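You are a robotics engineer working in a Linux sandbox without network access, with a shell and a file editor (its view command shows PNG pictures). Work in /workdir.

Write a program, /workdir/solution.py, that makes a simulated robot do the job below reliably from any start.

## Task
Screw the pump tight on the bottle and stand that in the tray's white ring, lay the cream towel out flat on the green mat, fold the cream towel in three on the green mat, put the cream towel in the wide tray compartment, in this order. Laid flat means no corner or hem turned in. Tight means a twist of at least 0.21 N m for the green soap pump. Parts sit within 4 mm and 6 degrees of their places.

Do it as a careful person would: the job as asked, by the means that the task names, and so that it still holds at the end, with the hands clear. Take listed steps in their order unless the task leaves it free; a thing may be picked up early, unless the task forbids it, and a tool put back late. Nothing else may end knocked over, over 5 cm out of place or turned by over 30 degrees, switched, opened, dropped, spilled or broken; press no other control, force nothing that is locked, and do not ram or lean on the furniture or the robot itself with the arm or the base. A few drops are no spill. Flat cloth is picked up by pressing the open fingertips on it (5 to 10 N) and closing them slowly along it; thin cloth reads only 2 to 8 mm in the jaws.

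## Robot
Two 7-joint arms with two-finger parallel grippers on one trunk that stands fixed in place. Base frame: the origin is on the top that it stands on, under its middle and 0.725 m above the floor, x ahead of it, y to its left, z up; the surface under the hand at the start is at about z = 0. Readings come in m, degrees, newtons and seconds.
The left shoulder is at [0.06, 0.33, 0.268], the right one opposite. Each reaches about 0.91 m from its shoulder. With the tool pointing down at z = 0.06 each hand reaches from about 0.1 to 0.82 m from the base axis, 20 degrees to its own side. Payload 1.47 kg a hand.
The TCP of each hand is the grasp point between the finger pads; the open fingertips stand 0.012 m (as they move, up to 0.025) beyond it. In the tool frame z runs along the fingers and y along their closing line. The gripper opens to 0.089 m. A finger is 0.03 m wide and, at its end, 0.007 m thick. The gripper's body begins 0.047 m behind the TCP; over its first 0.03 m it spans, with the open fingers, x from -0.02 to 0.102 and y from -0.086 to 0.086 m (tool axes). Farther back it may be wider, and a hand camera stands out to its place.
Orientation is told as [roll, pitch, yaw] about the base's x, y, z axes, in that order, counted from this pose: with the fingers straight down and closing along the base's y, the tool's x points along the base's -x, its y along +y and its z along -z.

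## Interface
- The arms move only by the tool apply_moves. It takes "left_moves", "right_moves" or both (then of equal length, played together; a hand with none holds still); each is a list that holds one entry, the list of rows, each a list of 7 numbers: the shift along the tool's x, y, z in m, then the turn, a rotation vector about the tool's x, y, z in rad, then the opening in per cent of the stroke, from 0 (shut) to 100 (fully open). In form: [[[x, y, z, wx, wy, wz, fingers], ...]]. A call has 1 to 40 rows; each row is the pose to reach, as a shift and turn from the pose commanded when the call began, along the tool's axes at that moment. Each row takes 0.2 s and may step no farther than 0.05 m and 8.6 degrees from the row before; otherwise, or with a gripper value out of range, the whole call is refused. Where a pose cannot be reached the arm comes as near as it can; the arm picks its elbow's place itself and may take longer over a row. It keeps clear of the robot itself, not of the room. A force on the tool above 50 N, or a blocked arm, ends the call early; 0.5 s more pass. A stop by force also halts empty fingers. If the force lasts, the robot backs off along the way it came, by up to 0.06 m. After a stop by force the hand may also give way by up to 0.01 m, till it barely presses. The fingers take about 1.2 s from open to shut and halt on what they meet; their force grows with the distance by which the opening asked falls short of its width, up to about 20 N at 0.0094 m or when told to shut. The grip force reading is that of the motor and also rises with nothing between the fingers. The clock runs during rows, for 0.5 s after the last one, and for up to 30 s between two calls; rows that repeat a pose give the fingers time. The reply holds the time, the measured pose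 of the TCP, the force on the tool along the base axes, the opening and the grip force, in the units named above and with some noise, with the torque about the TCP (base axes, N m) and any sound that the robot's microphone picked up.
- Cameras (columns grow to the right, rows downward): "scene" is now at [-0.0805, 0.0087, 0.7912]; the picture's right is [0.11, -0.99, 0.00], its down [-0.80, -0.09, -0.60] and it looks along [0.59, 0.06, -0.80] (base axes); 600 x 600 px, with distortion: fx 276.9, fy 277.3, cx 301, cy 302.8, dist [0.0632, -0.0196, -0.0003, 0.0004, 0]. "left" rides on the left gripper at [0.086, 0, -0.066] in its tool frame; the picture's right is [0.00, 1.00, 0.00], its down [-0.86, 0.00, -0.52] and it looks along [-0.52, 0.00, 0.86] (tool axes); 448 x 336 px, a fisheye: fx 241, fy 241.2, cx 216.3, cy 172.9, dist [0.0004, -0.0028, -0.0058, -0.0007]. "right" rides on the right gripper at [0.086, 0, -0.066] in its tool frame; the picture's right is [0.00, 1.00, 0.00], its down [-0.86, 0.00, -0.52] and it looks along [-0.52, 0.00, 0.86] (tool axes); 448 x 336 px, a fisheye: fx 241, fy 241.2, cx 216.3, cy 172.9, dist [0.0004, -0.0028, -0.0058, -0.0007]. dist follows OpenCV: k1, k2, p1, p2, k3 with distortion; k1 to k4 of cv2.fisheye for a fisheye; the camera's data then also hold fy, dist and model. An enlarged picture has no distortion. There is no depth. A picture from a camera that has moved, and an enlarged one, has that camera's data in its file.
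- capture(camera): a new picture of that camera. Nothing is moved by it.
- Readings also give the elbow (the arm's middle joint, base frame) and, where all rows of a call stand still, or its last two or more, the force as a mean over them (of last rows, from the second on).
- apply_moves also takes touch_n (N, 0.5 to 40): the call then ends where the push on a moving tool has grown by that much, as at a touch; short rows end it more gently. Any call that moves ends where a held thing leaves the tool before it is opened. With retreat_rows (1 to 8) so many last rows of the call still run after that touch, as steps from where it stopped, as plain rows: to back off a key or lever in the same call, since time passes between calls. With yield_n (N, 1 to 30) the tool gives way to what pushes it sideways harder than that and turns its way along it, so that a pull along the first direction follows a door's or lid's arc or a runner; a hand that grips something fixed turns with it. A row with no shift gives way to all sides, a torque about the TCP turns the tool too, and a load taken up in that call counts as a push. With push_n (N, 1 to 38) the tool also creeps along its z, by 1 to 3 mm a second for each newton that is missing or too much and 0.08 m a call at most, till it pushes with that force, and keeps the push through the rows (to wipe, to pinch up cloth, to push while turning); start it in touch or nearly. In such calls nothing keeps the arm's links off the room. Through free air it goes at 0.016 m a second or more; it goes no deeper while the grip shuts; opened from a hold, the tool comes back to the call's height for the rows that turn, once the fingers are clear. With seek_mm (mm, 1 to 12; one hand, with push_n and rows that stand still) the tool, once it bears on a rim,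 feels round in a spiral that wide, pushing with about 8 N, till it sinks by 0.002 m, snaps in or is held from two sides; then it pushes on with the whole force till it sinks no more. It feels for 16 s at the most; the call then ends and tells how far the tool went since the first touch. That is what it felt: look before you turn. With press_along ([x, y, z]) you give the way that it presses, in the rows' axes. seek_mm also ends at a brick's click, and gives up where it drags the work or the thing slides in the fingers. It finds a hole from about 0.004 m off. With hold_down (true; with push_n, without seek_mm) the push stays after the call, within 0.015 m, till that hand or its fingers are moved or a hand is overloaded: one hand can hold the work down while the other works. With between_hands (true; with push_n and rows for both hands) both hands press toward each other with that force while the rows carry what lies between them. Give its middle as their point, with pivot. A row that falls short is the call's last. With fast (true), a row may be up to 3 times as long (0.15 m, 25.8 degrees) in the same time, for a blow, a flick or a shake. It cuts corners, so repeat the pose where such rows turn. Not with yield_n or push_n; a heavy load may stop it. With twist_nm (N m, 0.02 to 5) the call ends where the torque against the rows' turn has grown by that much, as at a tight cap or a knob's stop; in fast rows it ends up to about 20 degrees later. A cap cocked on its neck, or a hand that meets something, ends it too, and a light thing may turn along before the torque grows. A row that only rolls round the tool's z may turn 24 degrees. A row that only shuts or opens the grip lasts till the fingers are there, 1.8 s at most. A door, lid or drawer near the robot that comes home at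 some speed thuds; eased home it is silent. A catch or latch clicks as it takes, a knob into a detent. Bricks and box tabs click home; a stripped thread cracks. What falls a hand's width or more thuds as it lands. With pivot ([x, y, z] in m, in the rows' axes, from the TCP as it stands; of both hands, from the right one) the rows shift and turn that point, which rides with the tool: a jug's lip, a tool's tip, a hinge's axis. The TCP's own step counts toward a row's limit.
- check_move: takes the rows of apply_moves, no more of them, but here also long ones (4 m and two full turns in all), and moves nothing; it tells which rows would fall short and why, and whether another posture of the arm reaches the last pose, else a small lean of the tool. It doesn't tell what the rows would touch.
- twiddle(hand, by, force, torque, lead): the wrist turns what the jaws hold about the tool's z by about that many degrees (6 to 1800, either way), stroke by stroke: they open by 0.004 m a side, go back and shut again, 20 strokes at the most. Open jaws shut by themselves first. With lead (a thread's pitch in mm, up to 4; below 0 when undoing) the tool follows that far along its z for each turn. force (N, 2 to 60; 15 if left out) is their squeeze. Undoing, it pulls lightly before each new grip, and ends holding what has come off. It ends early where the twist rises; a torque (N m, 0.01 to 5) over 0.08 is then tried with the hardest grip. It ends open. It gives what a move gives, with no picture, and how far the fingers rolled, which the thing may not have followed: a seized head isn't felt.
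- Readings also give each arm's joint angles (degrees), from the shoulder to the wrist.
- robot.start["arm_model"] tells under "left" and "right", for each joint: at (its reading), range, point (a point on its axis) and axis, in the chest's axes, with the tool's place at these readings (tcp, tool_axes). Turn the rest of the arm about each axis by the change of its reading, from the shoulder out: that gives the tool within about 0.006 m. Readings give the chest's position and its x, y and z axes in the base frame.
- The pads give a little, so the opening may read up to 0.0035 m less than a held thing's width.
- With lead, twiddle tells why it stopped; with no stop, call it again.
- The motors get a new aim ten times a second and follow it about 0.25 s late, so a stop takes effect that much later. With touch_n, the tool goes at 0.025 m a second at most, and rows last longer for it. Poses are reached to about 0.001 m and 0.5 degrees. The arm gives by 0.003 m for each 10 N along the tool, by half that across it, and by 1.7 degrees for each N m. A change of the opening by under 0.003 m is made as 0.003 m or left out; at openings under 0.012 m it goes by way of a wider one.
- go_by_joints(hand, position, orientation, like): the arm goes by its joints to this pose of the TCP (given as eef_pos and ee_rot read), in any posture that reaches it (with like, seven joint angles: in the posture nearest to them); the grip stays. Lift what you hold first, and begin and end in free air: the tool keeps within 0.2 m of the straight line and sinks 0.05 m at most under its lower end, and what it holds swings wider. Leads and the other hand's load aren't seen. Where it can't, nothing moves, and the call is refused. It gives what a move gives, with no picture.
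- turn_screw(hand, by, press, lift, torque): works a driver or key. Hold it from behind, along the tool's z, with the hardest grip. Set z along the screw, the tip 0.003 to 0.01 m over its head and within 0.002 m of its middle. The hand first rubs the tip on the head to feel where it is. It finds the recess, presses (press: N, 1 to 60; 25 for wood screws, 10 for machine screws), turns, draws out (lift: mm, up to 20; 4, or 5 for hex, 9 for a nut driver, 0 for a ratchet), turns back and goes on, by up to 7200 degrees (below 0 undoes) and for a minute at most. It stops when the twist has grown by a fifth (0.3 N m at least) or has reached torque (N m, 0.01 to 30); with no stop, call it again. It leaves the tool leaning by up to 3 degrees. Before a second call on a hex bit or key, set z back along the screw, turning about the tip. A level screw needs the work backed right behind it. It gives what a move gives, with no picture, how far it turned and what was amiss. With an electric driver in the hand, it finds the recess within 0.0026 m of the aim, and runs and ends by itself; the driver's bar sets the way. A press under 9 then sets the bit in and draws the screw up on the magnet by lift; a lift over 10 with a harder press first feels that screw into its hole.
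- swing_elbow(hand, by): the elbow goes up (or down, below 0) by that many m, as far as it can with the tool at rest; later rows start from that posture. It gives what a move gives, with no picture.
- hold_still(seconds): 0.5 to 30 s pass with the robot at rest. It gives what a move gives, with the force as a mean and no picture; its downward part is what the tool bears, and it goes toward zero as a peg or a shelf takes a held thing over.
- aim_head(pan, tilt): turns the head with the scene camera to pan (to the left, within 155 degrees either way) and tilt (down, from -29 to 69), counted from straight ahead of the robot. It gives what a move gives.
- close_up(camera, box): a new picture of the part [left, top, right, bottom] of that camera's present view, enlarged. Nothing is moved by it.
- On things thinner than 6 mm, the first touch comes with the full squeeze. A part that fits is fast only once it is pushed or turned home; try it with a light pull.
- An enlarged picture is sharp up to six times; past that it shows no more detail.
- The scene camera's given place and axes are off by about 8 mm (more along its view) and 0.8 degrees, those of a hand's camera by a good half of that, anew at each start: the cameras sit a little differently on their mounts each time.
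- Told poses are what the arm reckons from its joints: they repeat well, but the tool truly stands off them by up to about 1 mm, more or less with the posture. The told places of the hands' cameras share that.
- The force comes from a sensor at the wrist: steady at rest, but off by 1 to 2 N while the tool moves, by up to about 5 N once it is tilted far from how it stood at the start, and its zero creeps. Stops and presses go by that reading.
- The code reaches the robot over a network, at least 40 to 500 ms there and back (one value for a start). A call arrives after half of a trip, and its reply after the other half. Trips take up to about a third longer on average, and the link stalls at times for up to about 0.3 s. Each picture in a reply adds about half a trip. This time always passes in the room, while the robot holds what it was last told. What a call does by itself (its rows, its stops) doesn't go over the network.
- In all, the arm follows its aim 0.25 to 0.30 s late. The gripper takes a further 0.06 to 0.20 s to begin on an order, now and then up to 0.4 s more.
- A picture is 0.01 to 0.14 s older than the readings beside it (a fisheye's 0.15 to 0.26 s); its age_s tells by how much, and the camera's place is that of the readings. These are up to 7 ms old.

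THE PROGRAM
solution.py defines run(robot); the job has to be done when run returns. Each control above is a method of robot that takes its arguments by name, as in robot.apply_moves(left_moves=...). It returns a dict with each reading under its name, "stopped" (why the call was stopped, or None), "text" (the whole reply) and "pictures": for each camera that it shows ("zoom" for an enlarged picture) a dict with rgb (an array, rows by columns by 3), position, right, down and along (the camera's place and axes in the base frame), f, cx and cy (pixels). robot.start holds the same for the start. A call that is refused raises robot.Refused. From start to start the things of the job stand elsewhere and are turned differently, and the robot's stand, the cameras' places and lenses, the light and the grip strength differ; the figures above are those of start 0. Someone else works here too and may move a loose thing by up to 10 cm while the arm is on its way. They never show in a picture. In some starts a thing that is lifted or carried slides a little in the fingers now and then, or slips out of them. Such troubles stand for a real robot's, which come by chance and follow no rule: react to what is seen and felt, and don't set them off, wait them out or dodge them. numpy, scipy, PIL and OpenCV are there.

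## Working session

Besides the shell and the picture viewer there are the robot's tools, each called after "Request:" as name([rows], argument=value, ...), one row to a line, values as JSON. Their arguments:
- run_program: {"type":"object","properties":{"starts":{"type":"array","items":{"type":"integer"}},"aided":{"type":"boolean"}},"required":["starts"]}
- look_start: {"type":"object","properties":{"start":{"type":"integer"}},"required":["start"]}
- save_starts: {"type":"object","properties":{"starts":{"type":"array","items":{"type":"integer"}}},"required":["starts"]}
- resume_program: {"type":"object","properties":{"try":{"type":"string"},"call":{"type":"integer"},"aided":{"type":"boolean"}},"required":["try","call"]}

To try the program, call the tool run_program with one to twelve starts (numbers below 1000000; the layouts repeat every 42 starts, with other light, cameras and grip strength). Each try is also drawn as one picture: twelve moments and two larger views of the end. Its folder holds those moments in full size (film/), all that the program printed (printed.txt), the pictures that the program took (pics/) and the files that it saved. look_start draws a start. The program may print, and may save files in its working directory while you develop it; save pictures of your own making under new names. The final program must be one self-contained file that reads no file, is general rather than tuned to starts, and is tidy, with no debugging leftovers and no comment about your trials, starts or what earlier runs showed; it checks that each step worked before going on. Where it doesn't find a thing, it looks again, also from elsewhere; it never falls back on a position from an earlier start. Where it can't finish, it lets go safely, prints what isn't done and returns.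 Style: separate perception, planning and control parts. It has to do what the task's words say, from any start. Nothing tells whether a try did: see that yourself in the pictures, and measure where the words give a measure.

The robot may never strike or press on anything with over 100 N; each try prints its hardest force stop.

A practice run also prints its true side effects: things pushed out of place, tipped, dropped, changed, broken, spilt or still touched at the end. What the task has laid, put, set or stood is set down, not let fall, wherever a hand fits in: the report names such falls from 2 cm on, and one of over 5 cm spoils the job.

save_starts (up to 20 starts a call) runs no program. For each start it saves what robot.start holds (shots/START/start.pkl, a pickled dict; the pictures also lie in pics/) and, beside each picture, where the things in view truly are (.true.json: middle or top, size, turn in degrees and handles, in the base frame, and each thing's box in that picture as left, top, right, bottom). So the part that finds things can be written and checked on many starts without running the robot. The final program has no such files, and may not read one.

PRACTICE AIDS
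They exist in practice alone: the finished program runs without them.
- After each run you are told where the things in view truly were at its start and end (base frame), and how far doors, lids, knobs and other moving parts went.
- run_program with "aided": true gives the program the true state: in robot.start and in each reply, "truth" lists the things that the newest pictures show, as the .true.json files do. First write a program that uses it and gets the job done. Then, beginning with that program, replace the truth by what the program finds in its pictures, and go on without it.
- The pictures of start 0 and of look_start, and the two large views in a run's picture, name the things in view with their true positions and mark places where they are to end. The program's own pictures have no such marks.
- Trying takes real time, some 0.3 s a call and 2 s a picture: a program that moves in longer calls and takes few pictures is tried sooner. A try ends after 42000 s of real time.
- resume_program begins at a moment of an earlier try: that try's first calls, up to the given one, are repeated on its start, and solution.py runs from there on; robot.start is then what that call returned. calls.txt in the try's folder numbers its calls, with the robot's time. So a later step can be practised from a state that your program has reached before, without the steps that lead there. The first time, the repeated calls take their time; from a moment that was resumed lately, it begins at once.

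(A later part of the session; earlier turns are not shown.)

View /tmp/v.png

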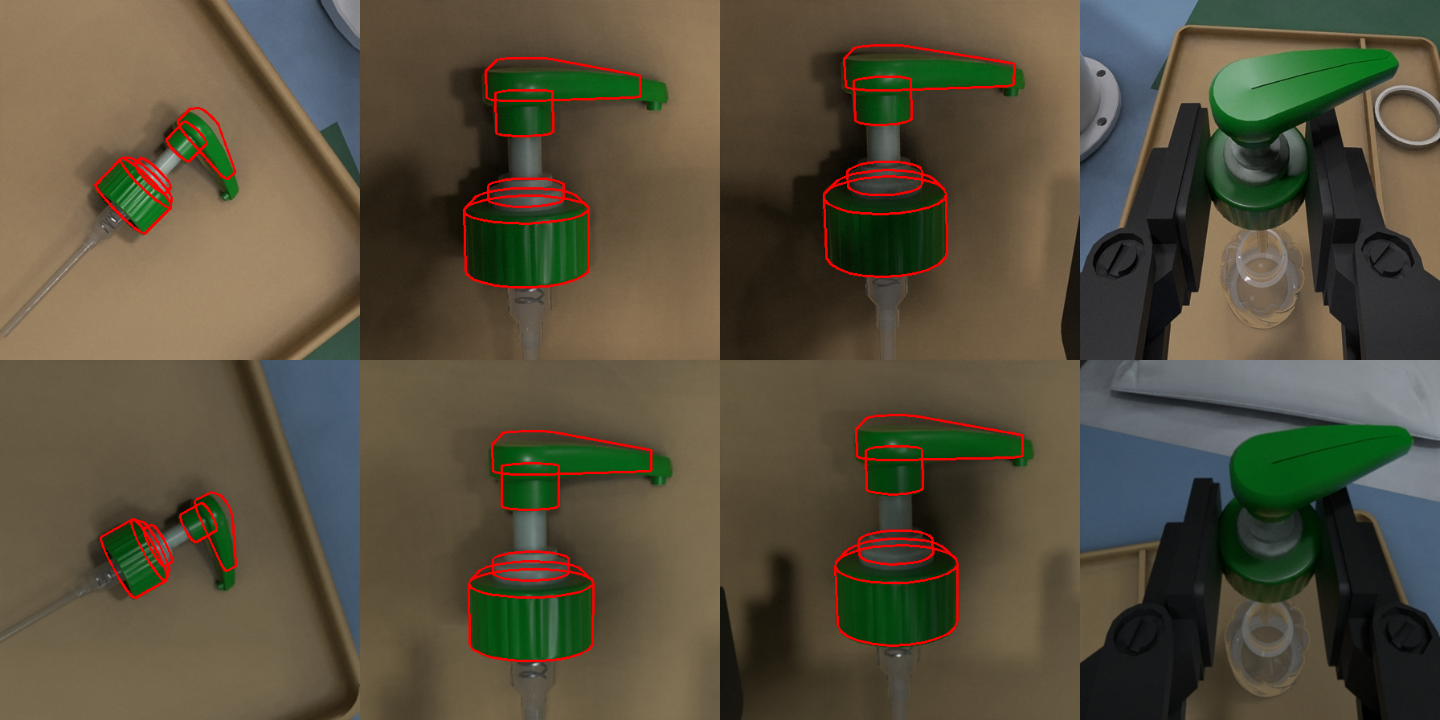

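```bash
cd /workdir && wc -l src/*.py && cat src/50_pump.py
```

```text
    33 src/00_head.py
   107 src/10_geom.py
   107 src/20_pic.py
   109 src/21_scene.py
   179 src/22_pump_see.py
   227 src/24_towel_see.py
   122 src/30_arm.py
   180 src/35_plan.py
   153 src/36_pump_plan.py
   371 src/37_cloth_plan.py
   188 src/40_rig.py
   183 src/45_eyes.py
   391 src/50_pump.py
   207 src/60_towel.py
   114 src/62_laundry.py
    15 src/90_run.py
  2686 total
# ---------------------------------------------------------------- the job: the pump and the bottle

SEATED_TWIST = 0.19
TIGHT_TWIST = 0.30
LEAST_TWIST = 0.24


class Dispenser:
    """Puts the pump into the bottle, screws it tight and stands the bottle in the ring."""

    def __init__(self, rig, eyes):
        self.rig, self.eyes, self.planner, self.room = rig, eyes, rig.planner, rig.planner.room
        self.joined = self.tight = self.confirmed = self.placed = False
        self.foot = self.ring = self.last_seen = self.held = None
        self.repeats = 0

    def run(self):
        self.placed, self.last_seen, self.rig.tolerance = False, self.room.tray.centre, 0.0
        self.room.things.clear()
        for again in range(8):
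            try:
                if again:
                    self.put_back()
                self.attempt()
                self.placed = True
                return
            except Mishap as mishap:
                print("trying the pump again:", mishap)
        raise Failure("the pump could not be screwed on and stood in the ring")

    def keep(self):
        """Looks whether the bottle still stands in the ring, and stands it there again if not."""
        self.rig.rest_both()
        if self.repeats < 2 and not self.eyes.pump_at_ring():
            self.eyes.follow_tray()
            if not self.eyes.pump_at_ring():
                self.repeats += 1
                self.run()

    def undone(self):
        return ["screwing the pump tight"] * (not self.tight) + ["standing the bottle in the ring"] * (not self.placed)

    def put_back(self):
        """Frees the hands: the pump alone is laid in the tray, the bottle is stood where it stood."""
        rig = self.rig
        for hand in sorted(HANDS, key=rig.gap, reverse=True):
            if rig.holds(hand) and rig.holds(OTHER[hand]):
                self.withdraw(hand)
            elif not rig.holds(hand):
                rig.set_down(hand)
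        for hand in filter(rig.holds, HANDS):
            rig.rest(OTHER[hand])
            position, axes = rig.pose(hand)
            if self.joined:
                self.room.things.clear()
                by_body = rig.gap(hand) > 0.04
                offset = -UP * BODY_BELOW_COLLAR if by_body else position - self.held.pump((position, axes)).collar
                scripts = [[(self.foot + UP * height + turn(UP, yaw) @ offset, turn(UP, yaw) @ axes)
                            for height in (0.2, 0.15 if by_body else COLLAR_ON_THREAD + 0.015)] for yaw in range(0, 360, 20)]
            else:
                scripts = lay_down_scripts(self.held, self.eyes.free_spots(0.075))
            plan = rig.begin(hand, self.planner.one(hand, scripts, rig.joints()))
            rig.move(hand, plan.poses[1], step=0.02)
            self.last_seen = plan.poses[1][0]
            rig.set_down(hand)
        self.room.things.clear()

    def withdraw(self, hand):
        """Opens the fingers and draws them back from the bottle."""
        self.rig.set_fingers([hand], 70, 100)
        position, axes = self.rig.pose(hand)
        self.rig.move(hand, (position - axes[:, 2] * 0.1, axes), step=0.03)

    def attempt(self):
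        self.find_ring()
        pump = self.eyes.search("pump", self.spots(self.last_seen), lambda h, spot: self.eyes.pump_near(h, spot, self.joined))
        self.joined |= pump.upright
        if not self.joined:
            self.find_bottle()
        hand = self.pick(pump)
        if not self.joined:
            self.insert(hand)
        self.take_from_above(hand, self.hand_over(hand))
        if self.tight:
            self.rig.set_fingers([hand], 45, 0)
        else:
            self.tighten(hand)
            self.tight = True
        self.stand_in_ring(hand)

    def spots(self, first):
        tray = self.room.tray
        return [at_height(first, 0.0), *tray.world([0, 0, 0.12, -0.12], [0.15, -0.15, 0, 0]), self.room.mat.centre]

    def find_ring(self):
        spots = self.spots(self.room.tray.centre)
        self.ring = self.eyes.search("ring", spots, lambda hand, spot: self.eyes.ring_near(hand, spot, 0.16))
        self.room.tray = oriented_tray(self.room.tray, self.ring)

    def find_bottle(self):
        self.foot = self.eyes.search("bottle", self.spots(self.room.tray.centre), self.eyes.bottle_near)
        self.room.things["bottle"] = bottle_balls(self.foot)
        for hand in filter(self.rig.holds, HANDS):
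            self.rig.rest(OTHER[hand])

    def pick_plans(self, hand, pump, ways):
        """Plans for taking the pump, and their worth with the insertion that is to follow."""
        now = {hand: self.rig.joints()[hand], OTHER[hand]: REST_POSTURE}
        plans = self.planner.one(hand, [pick_script(pump, *way[:2]) for way in ways], now, [way[2] for way in ways])
        if not plans:
            return -np.inf, plans
        held = Held(plans[0].poses[2], pump)
        scripts = insertion_scripts(held, self.room.floor(pump.collar) if self.joined else self.foot)[0]
        onward = [self.planner.one(hand, scripts[::2], now, ignore=["bottle"]),
                  self.planner.one(hand, [[(self.ring + UP * 0.15, tool(yaw, lean))] for yaw in range(0, 360, 60)
                                          for lean in (0, 22)], now, ignore=["bottle"])]
        return plans[0].merit + sum(found[0].merit if found else -10 for found in onward), plans

    def pick(self, pump):
        """Takes the pump by its collar, from the side; gives the hand that holds it."""
        rig, eyes, ways = self.rig, self.eyes, pick_ways(pump)
        self.last_seen = pump.collar
        options = {hand: self.pick_plans(hand, pump, ways) for hand in HANDS}
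        hand = max(HANDS, key=lambda h: options[h][0])
        rig.rest(OTHER[hand])
        rig.set_fingers([hand], 70)
        plan = rig.begin(hand, options[hand][1])
        views = []
        for pose in plan.poses[:2]:
            rig.carry(hand, pose, step=0.025, rest=1)
            views.append(eyes.pump_view(hand, pump))
            seen = fit_pump(views, pump, UPRIGHT_SPREAD if pump.upright else ASKEW_SPREAD if self.joined else LYING_SPREAD)
            if seen.match < 0.65:
                raise Mishap("the pump is no longer where it was seen")
            pump = seen
        script = pick_script(pump, *ways[plan.index][:2])
        rig.carry(hand, script[1], grip=60)
        rig.move(hand, script[2], step=0.008, touch_n=6)
        rig.set_fingers([hand], 0)
        self.held = Held(rig.pose(hand), pump)
        self.held.collar[1] = 0.0
        if not 0.024 < rig.gap(hand) < 0.034:
            rig.set_fingers([hand], 70)
            raise Mishap("the fingers missed the collar")
        rig.carry(hand, script[3], step=0.025)
        if self.joined:
            rig.begin(hand, self.planner.one(hand, [[self.held.upright(at_height(pump.collar, 0.22), tool(yaw, -70))]
                                                    for yaw in range(0, 360, 20)], rig.joints()))
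        return hand

    def check_hold(self, hand):
        """Looks how the pump sits in the fingers; False if it has slid since it was last seen."""
        pose = self.rig.pose(hand)
        seen = known = self.held.pump(pose)
        view, closing = self.eyes.pump_view(hand, known), pose[1][:, 1]
        frame = known.frame(closing)
        for _ in range(2):
            seen = fit_pump([view], seen, IN_HAND_SPREAD, closing)
        if seen.match < 0.55 or not 0.024 < self.rig.gap(hand) < 0.031:
            raise Mishap("the pump has slipped")
        slide = frame.T @ (seen.collar - known.collar)
        tilt = np.degrees(np.arctan2(seen.stem @ frame[:, 1], seen.stem @ known.stem))
        firm = abs(tilt) < 2.5 and abs(slide[1]) < 0.002 and abs(slide[2]) < 0.005
        share, roll = 0.5 if firm else 1.0, turn(known.stem, bearing(known.axes.T @ seen.nozzle))
        self.held = Held(pose, Pump(known.collar + frame[:, 1:] @ slide[1:] * share, turn(closing, -tilt * share) @ roll @ known.axes))
        return firm

    def press(self, hand, axes, point, clearance=0.003, force=6.0):
        """Lifts the collar clear, brings it over a point and lowers it until it bears; gives where it is then."""
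        rig = self.rig
        position, now = rig.pose(hand)
        rise = max(point[2] + clearance - self.held.pump((position, now)).collar[2], 0.003)
        above = self.held.upright(point, axes)
        rig.move(hand, (position + UP * rise, now), (at_height(above[0], position[2] + rise), above[1]),
                 self.held.upright(point - UP * 0.016, axes), step=0.004, touch_n=force)
        if rig.lost_hold():
            raise Mishap("the pump has slipped")
        return self.held.pump(rig.pose(hand)).collar

    def aim_at_neck(self, hand):
        """Holds the pump over the neck, and makes sure that both are as they were seen; gives the plan."""
        rig = self.rig
        for _ in range(3):
            scripts, costs = insertion_scripts(self.held, self.foot)
            plan = rig.begin(hand, self.planner.one(hand, scripts, rig.joints(), costs, ignore=["bottle"]))
            rig.carry(hand, plan.poses[1], step=0.02, rest=2)
            if not self.check_hold(hand):
                scripts = [[rig.pose(hand)] + script[1:] for script in insertion_scripts(self.held, self.foot)[0]]
                if not self.planner.one(hand, [scripts[plan.index]], rig.joints(), from_here=True, ignore=["bottle"]):
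                    continue
                rig.carry(hand, scripts[plan.index][1], step=0.02, rest=2)
                self.check_hold(hand)
            foot, before = self.eyes.neck_near(hand, self.foot, BOTTLE_CIRCLES, 0.2), self.foot
            if self.confirmed or (foot is not None and np.linalg.norm(foot - before) < 0.005):
                self.confirmed = False
                return plan
            rig.carry(hand, plan.poses[0])
            self.find_bottle()
            self.confirmed = np.linalg.norm(self.foot - before) < 0.005
        raise Mishap("the bottle's neck is not to be seen under the pump")

    def seat(self, hand, axes):
        """With the tube in the neck, presses the collar down round about until it sinks onto the thread."""
        rim, misses = self.foot + UP * COLLAR_ON_RIM, []
        half_way = (COLLAR_ON_THREAD - COLLAR_ON_RIM) / 2
        for probe in range(1, 19):
            offset = self.press(hand, axes, rim + next_probe(misses, 0.0016)) - rim
            if offset[2] < half_way + 0.001 or probe % 6 == 0:
                self.rig.settle(hand)
                if not self.check_hold(hand):
                    misses = []
                    offset = self.press(hand, axes, self.held.pump(self.rig.pose(hand)).collar) - rim
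                height = self.held.pump(self.rig.pose(hand)).collar[2] - rim[2]
                if height < half_way:
                    return height > -0.013
            misses.append((offset, 0.001 if offset[2] < 0.005 else 0.003))
        return False

    def insert(self, hand):
        """Lowers the pump into the neck, presses its collar on the thread and starts it."""
        rig = self.rig
        for again in (True, True, False):
            plan = self.aim_at_neck(hand)
            axes = plan.poses[2][1]
            rig.carry(hand, self.held.upright(self.foot + UP * COLLAR_IN_SIGHT, axes), step=0.01)
            if (rig.move(hand, self.held.upright(self.foot + UP * (COLLAR_ON_RIM + 0.015), axes), step=0.005, touch_n=3.5)
                    and self.seat(hand, axes)):
                self.joined = True
                del self.room.things["bottle"]
                pump = self.held.pump(rig.pose(hand))
                rig.carry(hand, self.held.upright(pump.collar - UP * 0.0005, plan.poses[4][1]), step_angle=4)
                return
            position, now = rig.pose(hand)
            rig.carry(hand, (at_height(position, plan.poses[0][0][2]), now), step=0.015)
            if again:
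                self.find_bottle()
        raise Mishap("the pump does not go into the bottle")

    def hand_over(self, hand):
        """Lifts the bottle by the collar and gives its body to the other hand; gives the pump's place."""
        rig, holder = self.rig, OTHER[hand]
        plans = plan_handover(self.planner, hand, self.held, rig.pose(hand), rig.joints())
        if plans is None:
            raise Mishap("the hands can't meet at the bottle")
        mine, theirs = plans[0].poses, plans[1].poses
        self.last_seen = mine[2][0]
        rig.carry(hand, *mine[1:3], step=0.02, step_angle=6)
        rig.set_fingers([holder], 100)
        rig.begin(holder, [plans[1]])
        self.check_hold(hand)
        rig.carry(hand, self.held.upright(theirs[1][0] + theirs[1][1][:, 2] * 0.004 + UP * BODY_BELOW_COLLAR, mine[2][1]))
        rig.carry(holder, theirs[1], step=0.02)
        rig.set_fingers([holder], 70, 62, 0)
        if rig.gap(holder) < 0.04:
            self.joined = False
            self.room.things["bottle"] = bottle_balls(self.foot)
            rig.move(holder, theirs[0], grip=100)
            raise Mishap("the bottle did not come along")
        pump, (middle, axes) = self.held.pump(rig.pose(hand)), rig.pose(holder)
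        pump = Pump(pump.collar + axes[:, 1] * ((middle - pump.collar) @ axes[:, 1]), turn(UP, bearing(pump.nozzle)))
        rig.set_fingers([hand], 50, 100)
        rig.move(hand, mine[3], step=0.025)
        self.room.things["bottle"] = bottle_balls(pump.collar - UP * COLLAR_ON_THREAD, True)
        return pump

    @staticmethod
    def upright_pump(views, collar):
        guesses = [Pump(collar, turn(UP, yaw)) for yaw in range(0, 360, 15)]
        return fit_pump(views, max(guesses, key=lambda pump: sum(view.match(pump)[0] for view in views)), UPRIGHT_SPREAD)

    def take_from_above(self, hand, pump):
        """Brings the open fingers down round the collar."""
        rig = self.rig
        plan = rig.begin(hand, self.planner.one(hand, screw_scripts(pump), rig.joints(), ignore=["bottle"]))
        del self.room.things["bottle"]
        (grip, axes), views = plan.poses[1], []
        for height in (0.1, 0.035):
            rig.carry(hand, (grip + UP * height, axes), step=0.025, rest=1)
            views.append(self.eyes.pump_view(hand, pump))
        seen = self.upright_pump(views, pump.collar)
        if seen.match < 0.55:
            raise Mishap("the bottle has slipped")
        pump = Pump(seen.collar, turn(UP, bearing(seen.nozzle)))
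        rig.carry(hand, screw_scripts(pump)[plan.index][1], step=0.015)
        self.held = Held(rig.pose(hand), pump)

    def roll(self, hand, angle, step, pitch=THREAD_PITCH, **options):
        """Rolls the tool clockwise along the thread; gives the angle that it went."""
        rig, before = self.rig, self.rig.pose(hand)[1]
        count = int(np.ceil(abs(angle) / step))
        angles = angle * np.arange(1, count + 1) / count
        rig.send({hand: [[0, 0, float(pitch * a / 360), 0, 0, float(np.radians(a)), rig.grip[hand]] for a in angles]}, **options)
        went = bearing((before.T @ rig.pose(hand)[1])[:, 0])
        return angle / 2 + wrap(went - angle / 2)

    def twist(self, hand):
        """The twist between the hands, as both wrists feel it."""
        self.rig.wait(0.6)
        if self.rig.gap(hand) < 0.025 or self.rig.gap(OTHER[hand]) < 0.04:
            raise Mishap("the bottle has slipped")
        return (self.rig.torque(hand)[2] - self.rig.torque(OTHER[hand])[2]) / 2

    def tighten(self, hand):
        """Screws the collar down by half turns, and in small steps from where it seats; ends holding it."""
        rig, seated = self.rig, []
        for _ in range(7):
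            rig.wait(0.8)
            slack = (rig.torque(hand)[2] - rig.torque(OTHER[hand])[2]) / 2
            rig.set_fingers([hand], 45, 0)
            went = 0.0
            while went < 175:
                if not seated:
                    went += max(self.roll(hand, 180 - went, 8, twist_nm=0.15), 0.5)
                    if not rig.stopped():
                        break
                went += self.roll(hand, 4, 2)
                twist = self.twist(hand) - slack
                if seated or twist > SEATED_TWIST:
                    seated.append(twist)
                if sum(t > TIGHT_TWIST for t in seated) > 1 or (len(seated) > 7 and max(seated) > LEAST_TWIST):
                    return
                if len(seated) > 10:
                    raise Mishap("the fingers slip on the collar")
            rig.set_fingers([hand], 100)
            self.roll(hand, -180, 22, pitch=0.0)
            self.held.axes = turn([0, 0, 1], 180) @ self.held.axes
        raise Mishap("the collar does not seat")

    def stand_in_ring(self, hand):
        """Takes the bottle from the holding hand and lowers it into the ring."""
        rig, holder = self.rig, OTHER[hand]
        self.held.collar[:2] = 0.0
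        pose = rig.pose(hand)
        pump = self.held.pump(pose)
        grip = ring_grip(self.planner, hand, pose, pump, self.ring, rig.joints())
        if not np.allclose(grip[1], pose[1]):
            rig.set_fingers([hand], 55)
            rig.carry(hand, grip, step_angle=5)
            rig.set_fingers([hand], 0)
            self.held = Held(rig.pose(hand), pump)
            self.held.collar[1] = 0.0
        self.withdraw(holder)
        self.room.things["bottle"] = bottle_balls(pump.collar - UP * COLLAR_SEATED, True)
        rig.rest(holder)
        del self.room.things["bottle"]
        for _ in range(3):
            scripts = ring_scripts(self.held, self.ring)
            costs = [abs(wrap(bearing(script[0][1][:, 0]) - bearing(rig.pose(hand)[1][:, 0]))) / 200
                     + nozzle_cost(self.held.pump(script[2]), self.room.mat) for script in scripts]
            plans = self.planner.one(hand, [[rig.pose(hand)] + script for script in scripts], rig.joints(), costs, from_here=True)
            plan = plans[0] if plans else rig.begin(hand, self.planner.one(hand, scripts, rig.joints(), costs))
            look, above = scripts[plan.index][:2]
            self.last_seen = self.ring
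            rig.carry(hand, look, step=0.025, rest=2)
            ring = self.eyes.ring_near(hand, self.ring, 0.02)
            if ring is None:
                self.find_ring()
                continue
            self.ring = ring
            rig.carry(hand, self.held.upright(ring + UP * 0.12, above[1]), step=0.02)
            if self.feel_into_ring(hand, above[1]):
                return self.leave_in_ring(hand)
            rig.carry(hand, above, step=0.02)
        raise Mishap("the bottle does not go into the ring")

    def feel_into_ring(self, hand, axes):
        """Feels for the height of the ring's rim, then presses round about until the bottle sinks in."""
        expected, misses = self.ring + UP * (COLLAR_SEATED + 0.01), []
        rim = at_height(expected, self.press(hand, axes, expected + self.room.tray.across * 0.012, 0.008, 3.0)[2])
        for _ in range(12 if abs(rim[2] - expected[2]) < 0.008 else 0):
            offset = self.press(hand, axes, rim + next_probe(misses, 0.004)) - rim
            if offset[2] < -0.006:
                return True
            misses.append((offset, 0.0025))
        return False

    def leave_in_ring(self, hand):
        """Lets go, and looks whether the bottle stands upright in the ring."""
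        rig, views = self.rig, []
        pump = Pump(self.ring + UP * COLLAR_SEATED, np.eye(3))
        rig.set_fingers([hand], 45, 100)
        for rise in (0.035, 0.04):
            rig.carry(hand, (rig.pose(hand)[0] + UP * rise, rig.pose(hand)[1]), step=0.025, rest=1)
            views.append(self.eyes.pump_view(hand, pump))
        seen = self.upright_pump(views, pump.collar)
        if seen.match < 0.6 or np.linalg.norm((seen.collar - pump.collar)[:2]) > 0.007:
            raise Mishap("the bottle does not stand in the ring")
        self.room.nozzle = bearing(seen.nozzle) - self.room.tray.yaw
        self.room.set_tray(self.room.tray)
```

```bash
cd /workdir && cat src/36_pump_plan.py src/35_plan.py
```

```text
# ---------------------------------------------------------------- planning: the pump and the bottle

COLLAR_ON_RIM = 0.0985          # heights of the collar's middle over the floor that the bottle stands on
COLLAR_ON_THREAD = 0.092
COLLAR_SEATED = 0.088
COLLAR_IN_SIGHT = 0.2
SIDE_GRIP_LEAN = 20.0
GRIP_ABOVE_COLLAR = 0.016
BODY_BELOW_COLLAR = 0.056
THREAD_PITCH = 0.004


class Held:
    """The pump as it sits in a hand."""

    def __init__(self, pose, pump):
        self.collar, self.axes = pose[1].T @ (pump.collar - pose[0]), pose[1].T @ pump.axes

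    def pump(self, pose):
        return Pump(pose[0] + pose[1] @ self.collar, pose[1] @ self.axes)

    def pointing(self, stem, collar, axes):
        """The tool pose close to `axes` that gives the pump's stem a direction and puts its collar at a point."""
        axes = Rotation.align_vectors([stem], [axes @ self.axes[:, 2]])[0].as_matrix() @ axes
        return collar - axes @ self.collar, axes

    def upright(self, collar, axes):
        return self.pointing(UP, collar, axes)

    def sighting(self, target, height, axes, through):
        """The upright pose, with the collar at a height, that shows a target in line with a point of the tool frame."""
        position, axes = self.upright(UP * height, axes)
        eye, sight = position + axes @ CAMERA_IN_TOOL, axes @ (through - CAMERA_IN_TOOL)
        return position + target - eye - sight * (target[2] - eye[2]) / sight[2], axes


def bottle_balls(foot, with_pump=False):
    sizes = [(0.02, 0.028), (0.05, 0.028), (0.08, 0.02)] + [(0.11, 0.03)] * with_pump
    return np.array([[*(foot + UP * height), radius] for height, radius in sizes])


def side_grip(pump, way, lean):
    """The pose that takes the collar from a side, with the camera at the head's end."""
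    way = unit(way - pump.stem * (way @ pump.stem))
    axes = turn(np.cross(way, pump.stem), -lean) @ np.column_stack([pump.stem, np.cross(way, pump.stem), way])
    return pump.collar - axes[:, 2] * COLLAR_RADIUS + pump.stem * 0.002, axes


def pick_ways(pump):
    """Directions and leans for taking the collar, each with its cost."""
    if pump.upright:
        return [(heading(yaw), SIDE_GRIP_LEAN, 0.0) for yaw in range(0, 360, 20)]
    return [(turn(pump.stem, roll) @ -UP, lean, abs(lean - SIDE_GRIP_LEAN) / 15 + abs(roll) / 8)
            for lean in (20, 10, 30, 0, -20) for roll in (0, -12, 12)]


def pick_script(pump, way, lean):
    grip, axes = side_grip(pump, way, lean)
    near = grip - unit(way) * 0.05
    hover = near + UP * 0.06
    return [(hover, axes), (near, axes), (grip, axes), (at_height(grip, 0.2), axes)]


def lay_down_scripts(held, spots):
    """Ways of laying the pump down at one of the spots so that it is easily taken again."""
    scripts = []
    for spot, yaw in itertools.product(spots, range(0, 360, 45)):
        stem = heading(yaw)
        pose = held.pointing(stem, spot + UP * COLLAR_RADIUS + stem * 0.015, tool(yaw + 180))
        again = side_grip(held.pump(pose), -UP, SIDE_GRIP_LEAN)
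        scripts.append([(pose[0] + UP * 0.16, pose[1]), (pose[0] + UP * 0.02, pose[1]), again])
    return scripts


def insertion_scripts(held, foot):
    """Ways of bringing the pump down on the neck, starting it on the thread and lifting the bottle, with their costs."""
    scripts, costs = [], []
    for yaw, twist in itertools.product(range(0, 360, 15), (30, 0)):
        axes = tool(yaw, SIDE_GRIP_LEAN - 90)
        down = [held.upright(foot + UP * z, turn(UP, -less) @ axes)
                for z, less in ((COLLAR_IN_SIGHT, 0), (COLLAR_ON_THREAD, 0), (COLLAR_ON_THREAD, twist), (0.17, twist))]
        looks = [held.sighting(foot + UP * NECK_HEIGHT, foot[2] + z, axes, [0, 0, -0.01]) for z in (0.25, COLLAR_IN_SIGHT)]
        scripts.append(looks + down)
        costs.append(0.0 if twist else 1.0)
    return scripts, costs


def screw_scripts(pump):
    """Half a turn with the fingers down over the head and the nozzle out between them."""
    grip, nozzle = pump.collar + UP * GRIP_ABOVE_COLLAR, bearing(pump.nozzle)
    return [[(grip + UP * 0.1, tool(yaw)), (grip, tool(yaw)), (grip, tool(yaw - 90)), (grip, tool(yaw - 178))]
            for yaw in (nozzle, nozzle + 180)]


def holder_scripts(collar):
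    """Ways of closing in on the bottle's body with the fingers level."""
    body = collar - UP * BODY_BELOW_COLLAR
    return [[(body - heading(way) * back, tool(way, 90)) for back in (0.1, 0.004)] for way in range(0, 360, 15)]


def plan_handover(planner, hand, held, pose, now):
    """Plans lifting the bottle to where the other hand can hold its body and this one can then turn the collar."""
    holder, collar = OTHER[hand], held.pump(pose).collar
    lifted, options = held.upright(at_height(collar, max(0.17, collar[2])), pose[1]), []
    angles = np.array([0, -35, 35, -70, 70, -110, 110])
    for share, height in itertools.product((0.0, 0.35, 0.7, 1.0), (0.24, 0.3)):
        spot = at_height(collar + (np.array([0.42, 0.0, 0.0]) - collar) * share, height)
        shows = [held.upright(spot, turn(UP, angle) @ pose[1]) for angle in angles]
        scripts = [[pose, lifted, show, (show[0] - unit(show[1][:, 2] * [1, 1, 0]) * 0.07, show[1])] for show in shows]
        for mine in planner.one(hand, scripts, now, np.abs(angles) / 350, from_here=True)[:3]:
            showing = {**now, hand: mine.joints[mine.stops[2]]}
            theirs = planner.reachable(holder, planner.one(holder, holder_scripts(spot), showing), showing)
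            if theirs:
                after = {hand: mine.joints[-1], holder: theirs.joints[-1]}
                screw = planner.reachable(hand, planner.one(hand, screw_scripts(held.pump(mine.poses[2])), after), after)
                if screw:
                    options.append((mine.merit + theirs.merit + screw.merit - 1.2 * share - 12 * height, mine, theirs))
    return max(options, key=lambda option: option[0])[1:] if options else None


def ring_scripts(held, ring):
    """Ways of carrying the bottle to where the camera sees the ring past it, and of lowering it into the ring."""
    return [[held.sighting(ring, 0.17, tool(yaw), CAMERA_IN_TOOL + [0, 0, 1])]
            + [held.upright(ring + UP * z, tool(yaw)) for z in (0.13, COLLAR_SEATED, 0.165)] for yaw in range(0, 360, 20)]


def nozzle_cost(pump, mat):
    """How much the nozzle would be in the way of hands that work on the mat."""
    towards = pump.nozzle @ unit(at_height(mat.centre - pump.collar, 0.0))
    return 1.5 * max(towards + 0.5, 0) * (mat.distance(pump.collar) < 0.08)


def ring_grip(planner, hand, pose, pump, ring, now):
    """The grip on the collar, leaning no more than need be, from which the ring is best reached."""
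    options = [(-np.inf, pose)]
    for lean in (0, -22, 22, -40, 40):
        spin = turn(pose[1][:, 1], lean)
        grip = pump.collar + spin @ (pose[0] - pump.collar), spin @ pose[1]
        plans = planner.one(hand, ring_scripts(Held(grip, pump), ring), {**now, OTHER[hand]: REST_POSTURE})
        if plans and (lean == 0 or planner.one(hand, [[pose, grip]], now, from_here=True)):
            options.append((plans[0].merit - abs(lean) / 30, grip))
    return max(options, key=lambda option: option[0])[1]


def next_probe(misses, spread):
    """The level offset at which a hole most likely lies, after misses (offset, how far off it must have been)."""
    grid = np.stack(np.meshgrid(*[np.linspace(-3.5, 3.5, 43) * spread] * 2), -1).reshape(-1, 2)
    odds = np.exp(-np.sum(grid ** 2, 1) / (2 * spread ** 2))
    for offset, capture in misses:
        odds *= 1 - 0.93 * np.exp(-(np.sum((grid - offset[:2]) ** 2, 1) / capture ** 2) ** 2)
    return at_height(grid[ndimage.gaussian_filter(odds.reshape(43, 43), 2.0).argmax()], 0.0)


# ---------------------------------------------------------------- planning: motions

class Room:
    """Where the arms may go: low over the known work area only, and clear of the things in it."""

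    SAFE_HEIGHT = 0.36
    LOW_HEIGHT = 0.05
    BOTTLE_MARGIN = 0.008

    def __init__(self):
        self.mat = self.tray = self.clutter = None
        self.things, self.misses = {}, []
        self.nozzle = 0.0           # the bearing of the pump's nozzle in the tray, once the bottle stands in the ring

    def set_tray(self, tray):
        """Takes in a new place of the tray, with the bottle in its ring."""
        self.tray, foot = tray, tray.world(*RING_IN_TRAY, TRAY_FLOOR)
        head = [[*(foot + UP * 0.112), 0.022], [*(foot + UP * 0.126 + heading(tray.yaw + self.nozzle) * 0.022), 0.018]]
        self.things["bottle"] = np.vstack([bottle_balls(foot), head]) + [0, 0, 0, self.BOTTLE_MARGIN]

    def floor(self, point):
        """The point on the tray's floor or on the table that lies under a point."""
        return at_height(point, TRAY_FLOOR if self.tray.distance(point) < 0 else 0.0)

    def gap(self, balls, ignore=()):
        centres, radii = balls[:, 4:], BALL_RADII[4:]
        x, y, z = centres[..., 0], centres[..., 1], centres[..., 2] - radii
        within = np.minimum(0.62 - np.abs(y) - radii, 0.95 - x - radii)
        low = np.minimum(np.minimum(0.43 - x - radii, x - radii + 0.17), z - self.LOW_HEIGHT)
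        if self.mat is not None:
            off = self.mat.distance(centres)
            low = np.maximum(low, np.maximum(0.06 - off, np.minimum(0.11 - off - radii, z - self.LOW_HEIGHT)))
        if self.tray is not None:
            near = 0.33 - self.tray.distance(centres) - radii
            low = np.maximum(low, near)
            if abs(self.tray.centre[1]) > 0.25:
                within = np.where(y * self.tray.centre[1] > 0, np.maximum(within, near), within)
        gaps = [within.min(1), np.maximum(low, z - self.SAFE_HEIGHT).min(1)]
        if self.tray is not None:
            gaps.append(np.maximum(self.tray.distance(centres) - radii, z - 0.015)[:, :-2].min(1))
        if self.clutter is not None:
            gaps.append(np.maximum(self.clutter.distance(centres) - radii, z - 0.04).min(1))
        for name, thing in self.things.items():
            if name not in ignore:
                gaps.append(ball_gaps(centres, radii, thing[:, :3], thing[:, 3]))
        return np.min(gaps, axis=0)


class Plan:
    """One chosen way through a script: its number, its poses and the joints along them; `stops` ties these together."""

    def __init__(self, index, poses, joints, merit, counts):
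        self.index, self.poses, self.joints, self.merit = index, poses, joints, merit
        self.stops = np.cumsum([0] + counts)


class Planner:
    """Chooses among scripts (lists of tool poses) by rehearsing them on the model of the arms."""

    def __init__(self, start, room):
        self.arms = {hand: Arm(start, hand) for hand in HANDS}
        self.room, self.refused = room, {hand: np.zeros((0, 7)) for hand in HANDS}

    def bar(self, hand, posture):
        """Notes a posture that the robot would not go to or go on from, so that plans avoid it."""
        self.refused[hand] = np.vstack([self.refused[hand], posture])

    @staticmethod
    def _counts(*script_sets):
        return [max(steps_between(s[i], s[i + 1], 0.07, 16.0) for scripts in script_sets for s in scripts)
                for i in range(len(script_sets[0][0]) - 1)]

    def _rehearse(self, hand, scripts, counts, now, from_here, costs, ignore, other):
        """Feasible runs of the scripts, best first: script numbers, joints, balls and merits."""
        arm = self.arms[hand]
        paths = [s[:1] + [pose for a, b, n in zip(s, s[1:], counts) for pose in interpolate(a, b, n)] for s in scripts]
        positions = np.array([[pose[0] for pose in path] for path in paths])
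        axes = np.array([[pose[1] for pose in path] for path in paths])
        if from_here:
            q, owner = np.tile(now, (len(scripts), 1)), np.arange(len(scripts))
        else:
            q, owner = arm.postures(positions[:, 0], axes[:, 0])
        other_balls = None if other is None else self.arms[OTHER[hand]].balls(other[None])[0]
        joints, balls = np.zeros((len(q), 0, 7)), np.zeros((len(q), 0, len(BALL_RADII), 3))
        ease = np.tile([1.0, 1.0], (len(q), 1))
        for k in range(positions.shape[1]):
            if not len(q):
                break
            q, miss = arm.solve(q, positions[owner, k], axes[owner, k], 4 if k else 8)
            b = arm.balls(q)
            gap = np.minimum(arm.clearance(b), self.room.gap(b, ignore))
            if other_balls is not None:
                gap = np.minimum(gap, ball_gaps(b, BALL_RADII, other_balls, KEPT_RADII))
            if k or not from_here:
                ease = np.minimum(ease, np.stack([gap, arm.room_in_joints(q)], 1))
            keep = (miss < 0.004) & (ease[:, 0] > 0) & (ease[:, 1] > 0.01)
            joints, balls = np.concatenate([joints, q[:, None]], 1)[keep], np.concatenate([balls, b[:, None]], 1)[keep]
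            q, owner, ease = q[keep], owner[keep], ease[keep]
        if not len(q):
            return owner, joints, balls, np.zeros(0)
        merit = (40 * np.minimum(ease[:, 0], 0.035) + 3 * np.minimum(ease[:, 1], 0.35) + 25 * np.minimum(ease[:, 1] - 0.1, 0)
                 + 4 * np.minimum(balls[:, :, FIRST_ELBOW_BALL, 2].min(1), 0.52)
                 - 0.12 * np.linalg.norm(joints[:, 0] - now, axis=1) - np.asarray(costs)[owner])
        merit -= 4 * np.sum(np.abs(joints[:, :1, :6] - self.refused[hand][:, :6]).max(-1) < 0.4, axis=1)
        order = np.argsort(-merit)
        return owner[order], joints[order], balls[order], merit[order]

    def one(self, hand, scripts, now, costs=None, from_here=False, ignore=()):
        """Plans for one hand, best first, while the other arm stays where it is."""
        costs = np.zeros(len(scripts)) if costs is None else costs
        counts = self._counts(scripts)
        owner, joints, _, merit = self._rehearse(hand, scripts, counts, now[hand], from_here, costs, ignore, now[OTHER[hand]])
        return [Plan(int(i), scripts[i], q, m, counts) for i, q, m in zip(owner, joints, merit)]

    def both(self, scripts, now, costs=None, from_here=(), ignore=()):
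        """The best pair of plans for both hands moving together, or None."""
        counts = self._counts(*scripts.values())
        runs = {}
        for hand in HANDS:
            cost = np.zeros(len(scripts[hand])) if costs is None else costs[hand]
            run = self._rehearse(hand, scripts[hand], counts, now[hand], hand in from_here, cost, ignore, None)
            if not len(run[0]):
                return None
            spread = np.argsort([np.sum(run[0][:i] == script) for i, script in enumerate(run[0])], kind="stable")
            runs[hand] = [part[spread[:36]] for part in run]
        left, right = runs["left"], runs["right"]
        first = FIRST_ELBOW_BALL
        outer = slice(first, None)
        gaps = np.array([ball_gaps(b[None, :, outer], BALL_RADII[outer], right[2][:, :, outer], BALL_RADII[outer]).min(1)
                         for b in left[2]])
        for hand, shape in (("left", (-1, 1)), ("right", (1, -1))):
            base = runs[OTHER[hand]][2][0, 0, :first]
            gaps = np.minimum(gaps, ball_gaps(runs[hand][2], BALL_RADII, base, KEPT_RADII[:first]).min(1).reshape(shape))
        merit = np.where(gaps > 0.008, left[3][:, None] + right[3][None, :] + 60 * np.minimum(gaps, 0.04), -np.inf)
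        best = np.unravel_index(np.argmax(merit), merit.shape)
        if not np.isfinite(merit[best]):
            return None
        return {hand: Plan(int(runs[hand][0][i]), scripts[hand][runs[hand][0][i]], runs[hand][1][i], merit[best], counts)
                for hand, i in zip(HANDS, best)}

    def swing_gap(self, hand, start, goal, other, ignore=()):
        """Smallest gap on the way when all joints go evenly from one posture to another."""
        arm = self.arms[hand]
        balls = arm.balls(np.linspace(start, goal, 24)[1:-1])
        other_balls = self.arms[OTHER[hand]].balls(other[None])[0]
        return min(arm.clearance(balls).min(), self.room.gap(balls, ignore).min(),
                   ball_gaps(balls, BALL_RADII, other_balls, BALL_RADII).min())

    def route(self, hand, goal, now, ignore=(), detour=False):
        """Postures that lead to the goal posture: straight if that is clear, else by a higher way, else none."""
        arm, start, other = self.arms[hand], now[hand], now[OTHER[hand]]
        if not detour and self.swing_gap(hand, start, goal, other, ignore) > 0.012:
            return [goal]
        ends = np.array([start, goal])
        tcp, axes = arm.forward(ends)[:2]
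        raised, _ = arm.solve(ends, np.column_stack([tcp[:, :2], np.maximum(tcp[:, 2] + 0.05, 0.36)]), axes, 12)
        raised = np.where(arm.room_in_joints(raised)[:, None] > 0, raised, ends)
        rests = [np.r_[READY_POSTURE[:6], roll] for roll in (0.0, np.clip(start[6], -2, 2), np.clip(goal[6], -2, 2))]
        routes = [] if detour else [[], [raised[0]], [raised[1]], [raised[0], raised[1]]]
        routes += [[rest] for rest in rests] + [[raised[0], rest, raised[1]] for rest in rests]
        gaps = np.array([min(self.swing_gap(hand, a, b, other, ignore) for a, b in zip([start] + stops, stops + [goal]))
                         for stops in routes])
        best = np.argmax(np.minimum(gaps, 0.015) - 0.001 * np.array([len(stops) for stops in routes]))
        return routes[best] + [goal] if gaps[best] > min(0.0, self.swing_gap(hand, start, start, other, ignore)) - 0.003 else []

    def legs(self, hand, start, goal):
        """Postures on the even way from one to another, so many that the tool goes fairly straight between them."""
        for count in range(1, 6):
            way = self.arms[hand].forward(np.linspace(start, goal, 8 * count + 1))[0]
            parts = [way[8 * k:8 * k + 9] for k in range(count)]
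            if all(np.linalg.norm(part - np.linspace(part[0], part[-1], 9), axis=1).max() < 0.16
                   and part[:, 2].min() > part[[0, -1], 2].min() - 0.035 for part in parts):
                break
        return np.linspace(start, goal, count + 1)[1:]

    def reachable(self, hand, plans, now):
        """The best of the plans to whose beginning there is a route, or None."""
        return next((plan for plan in plans[:1] + plans[1:24:4] if self.route(hand, plan.joints[0], now)), None)
```

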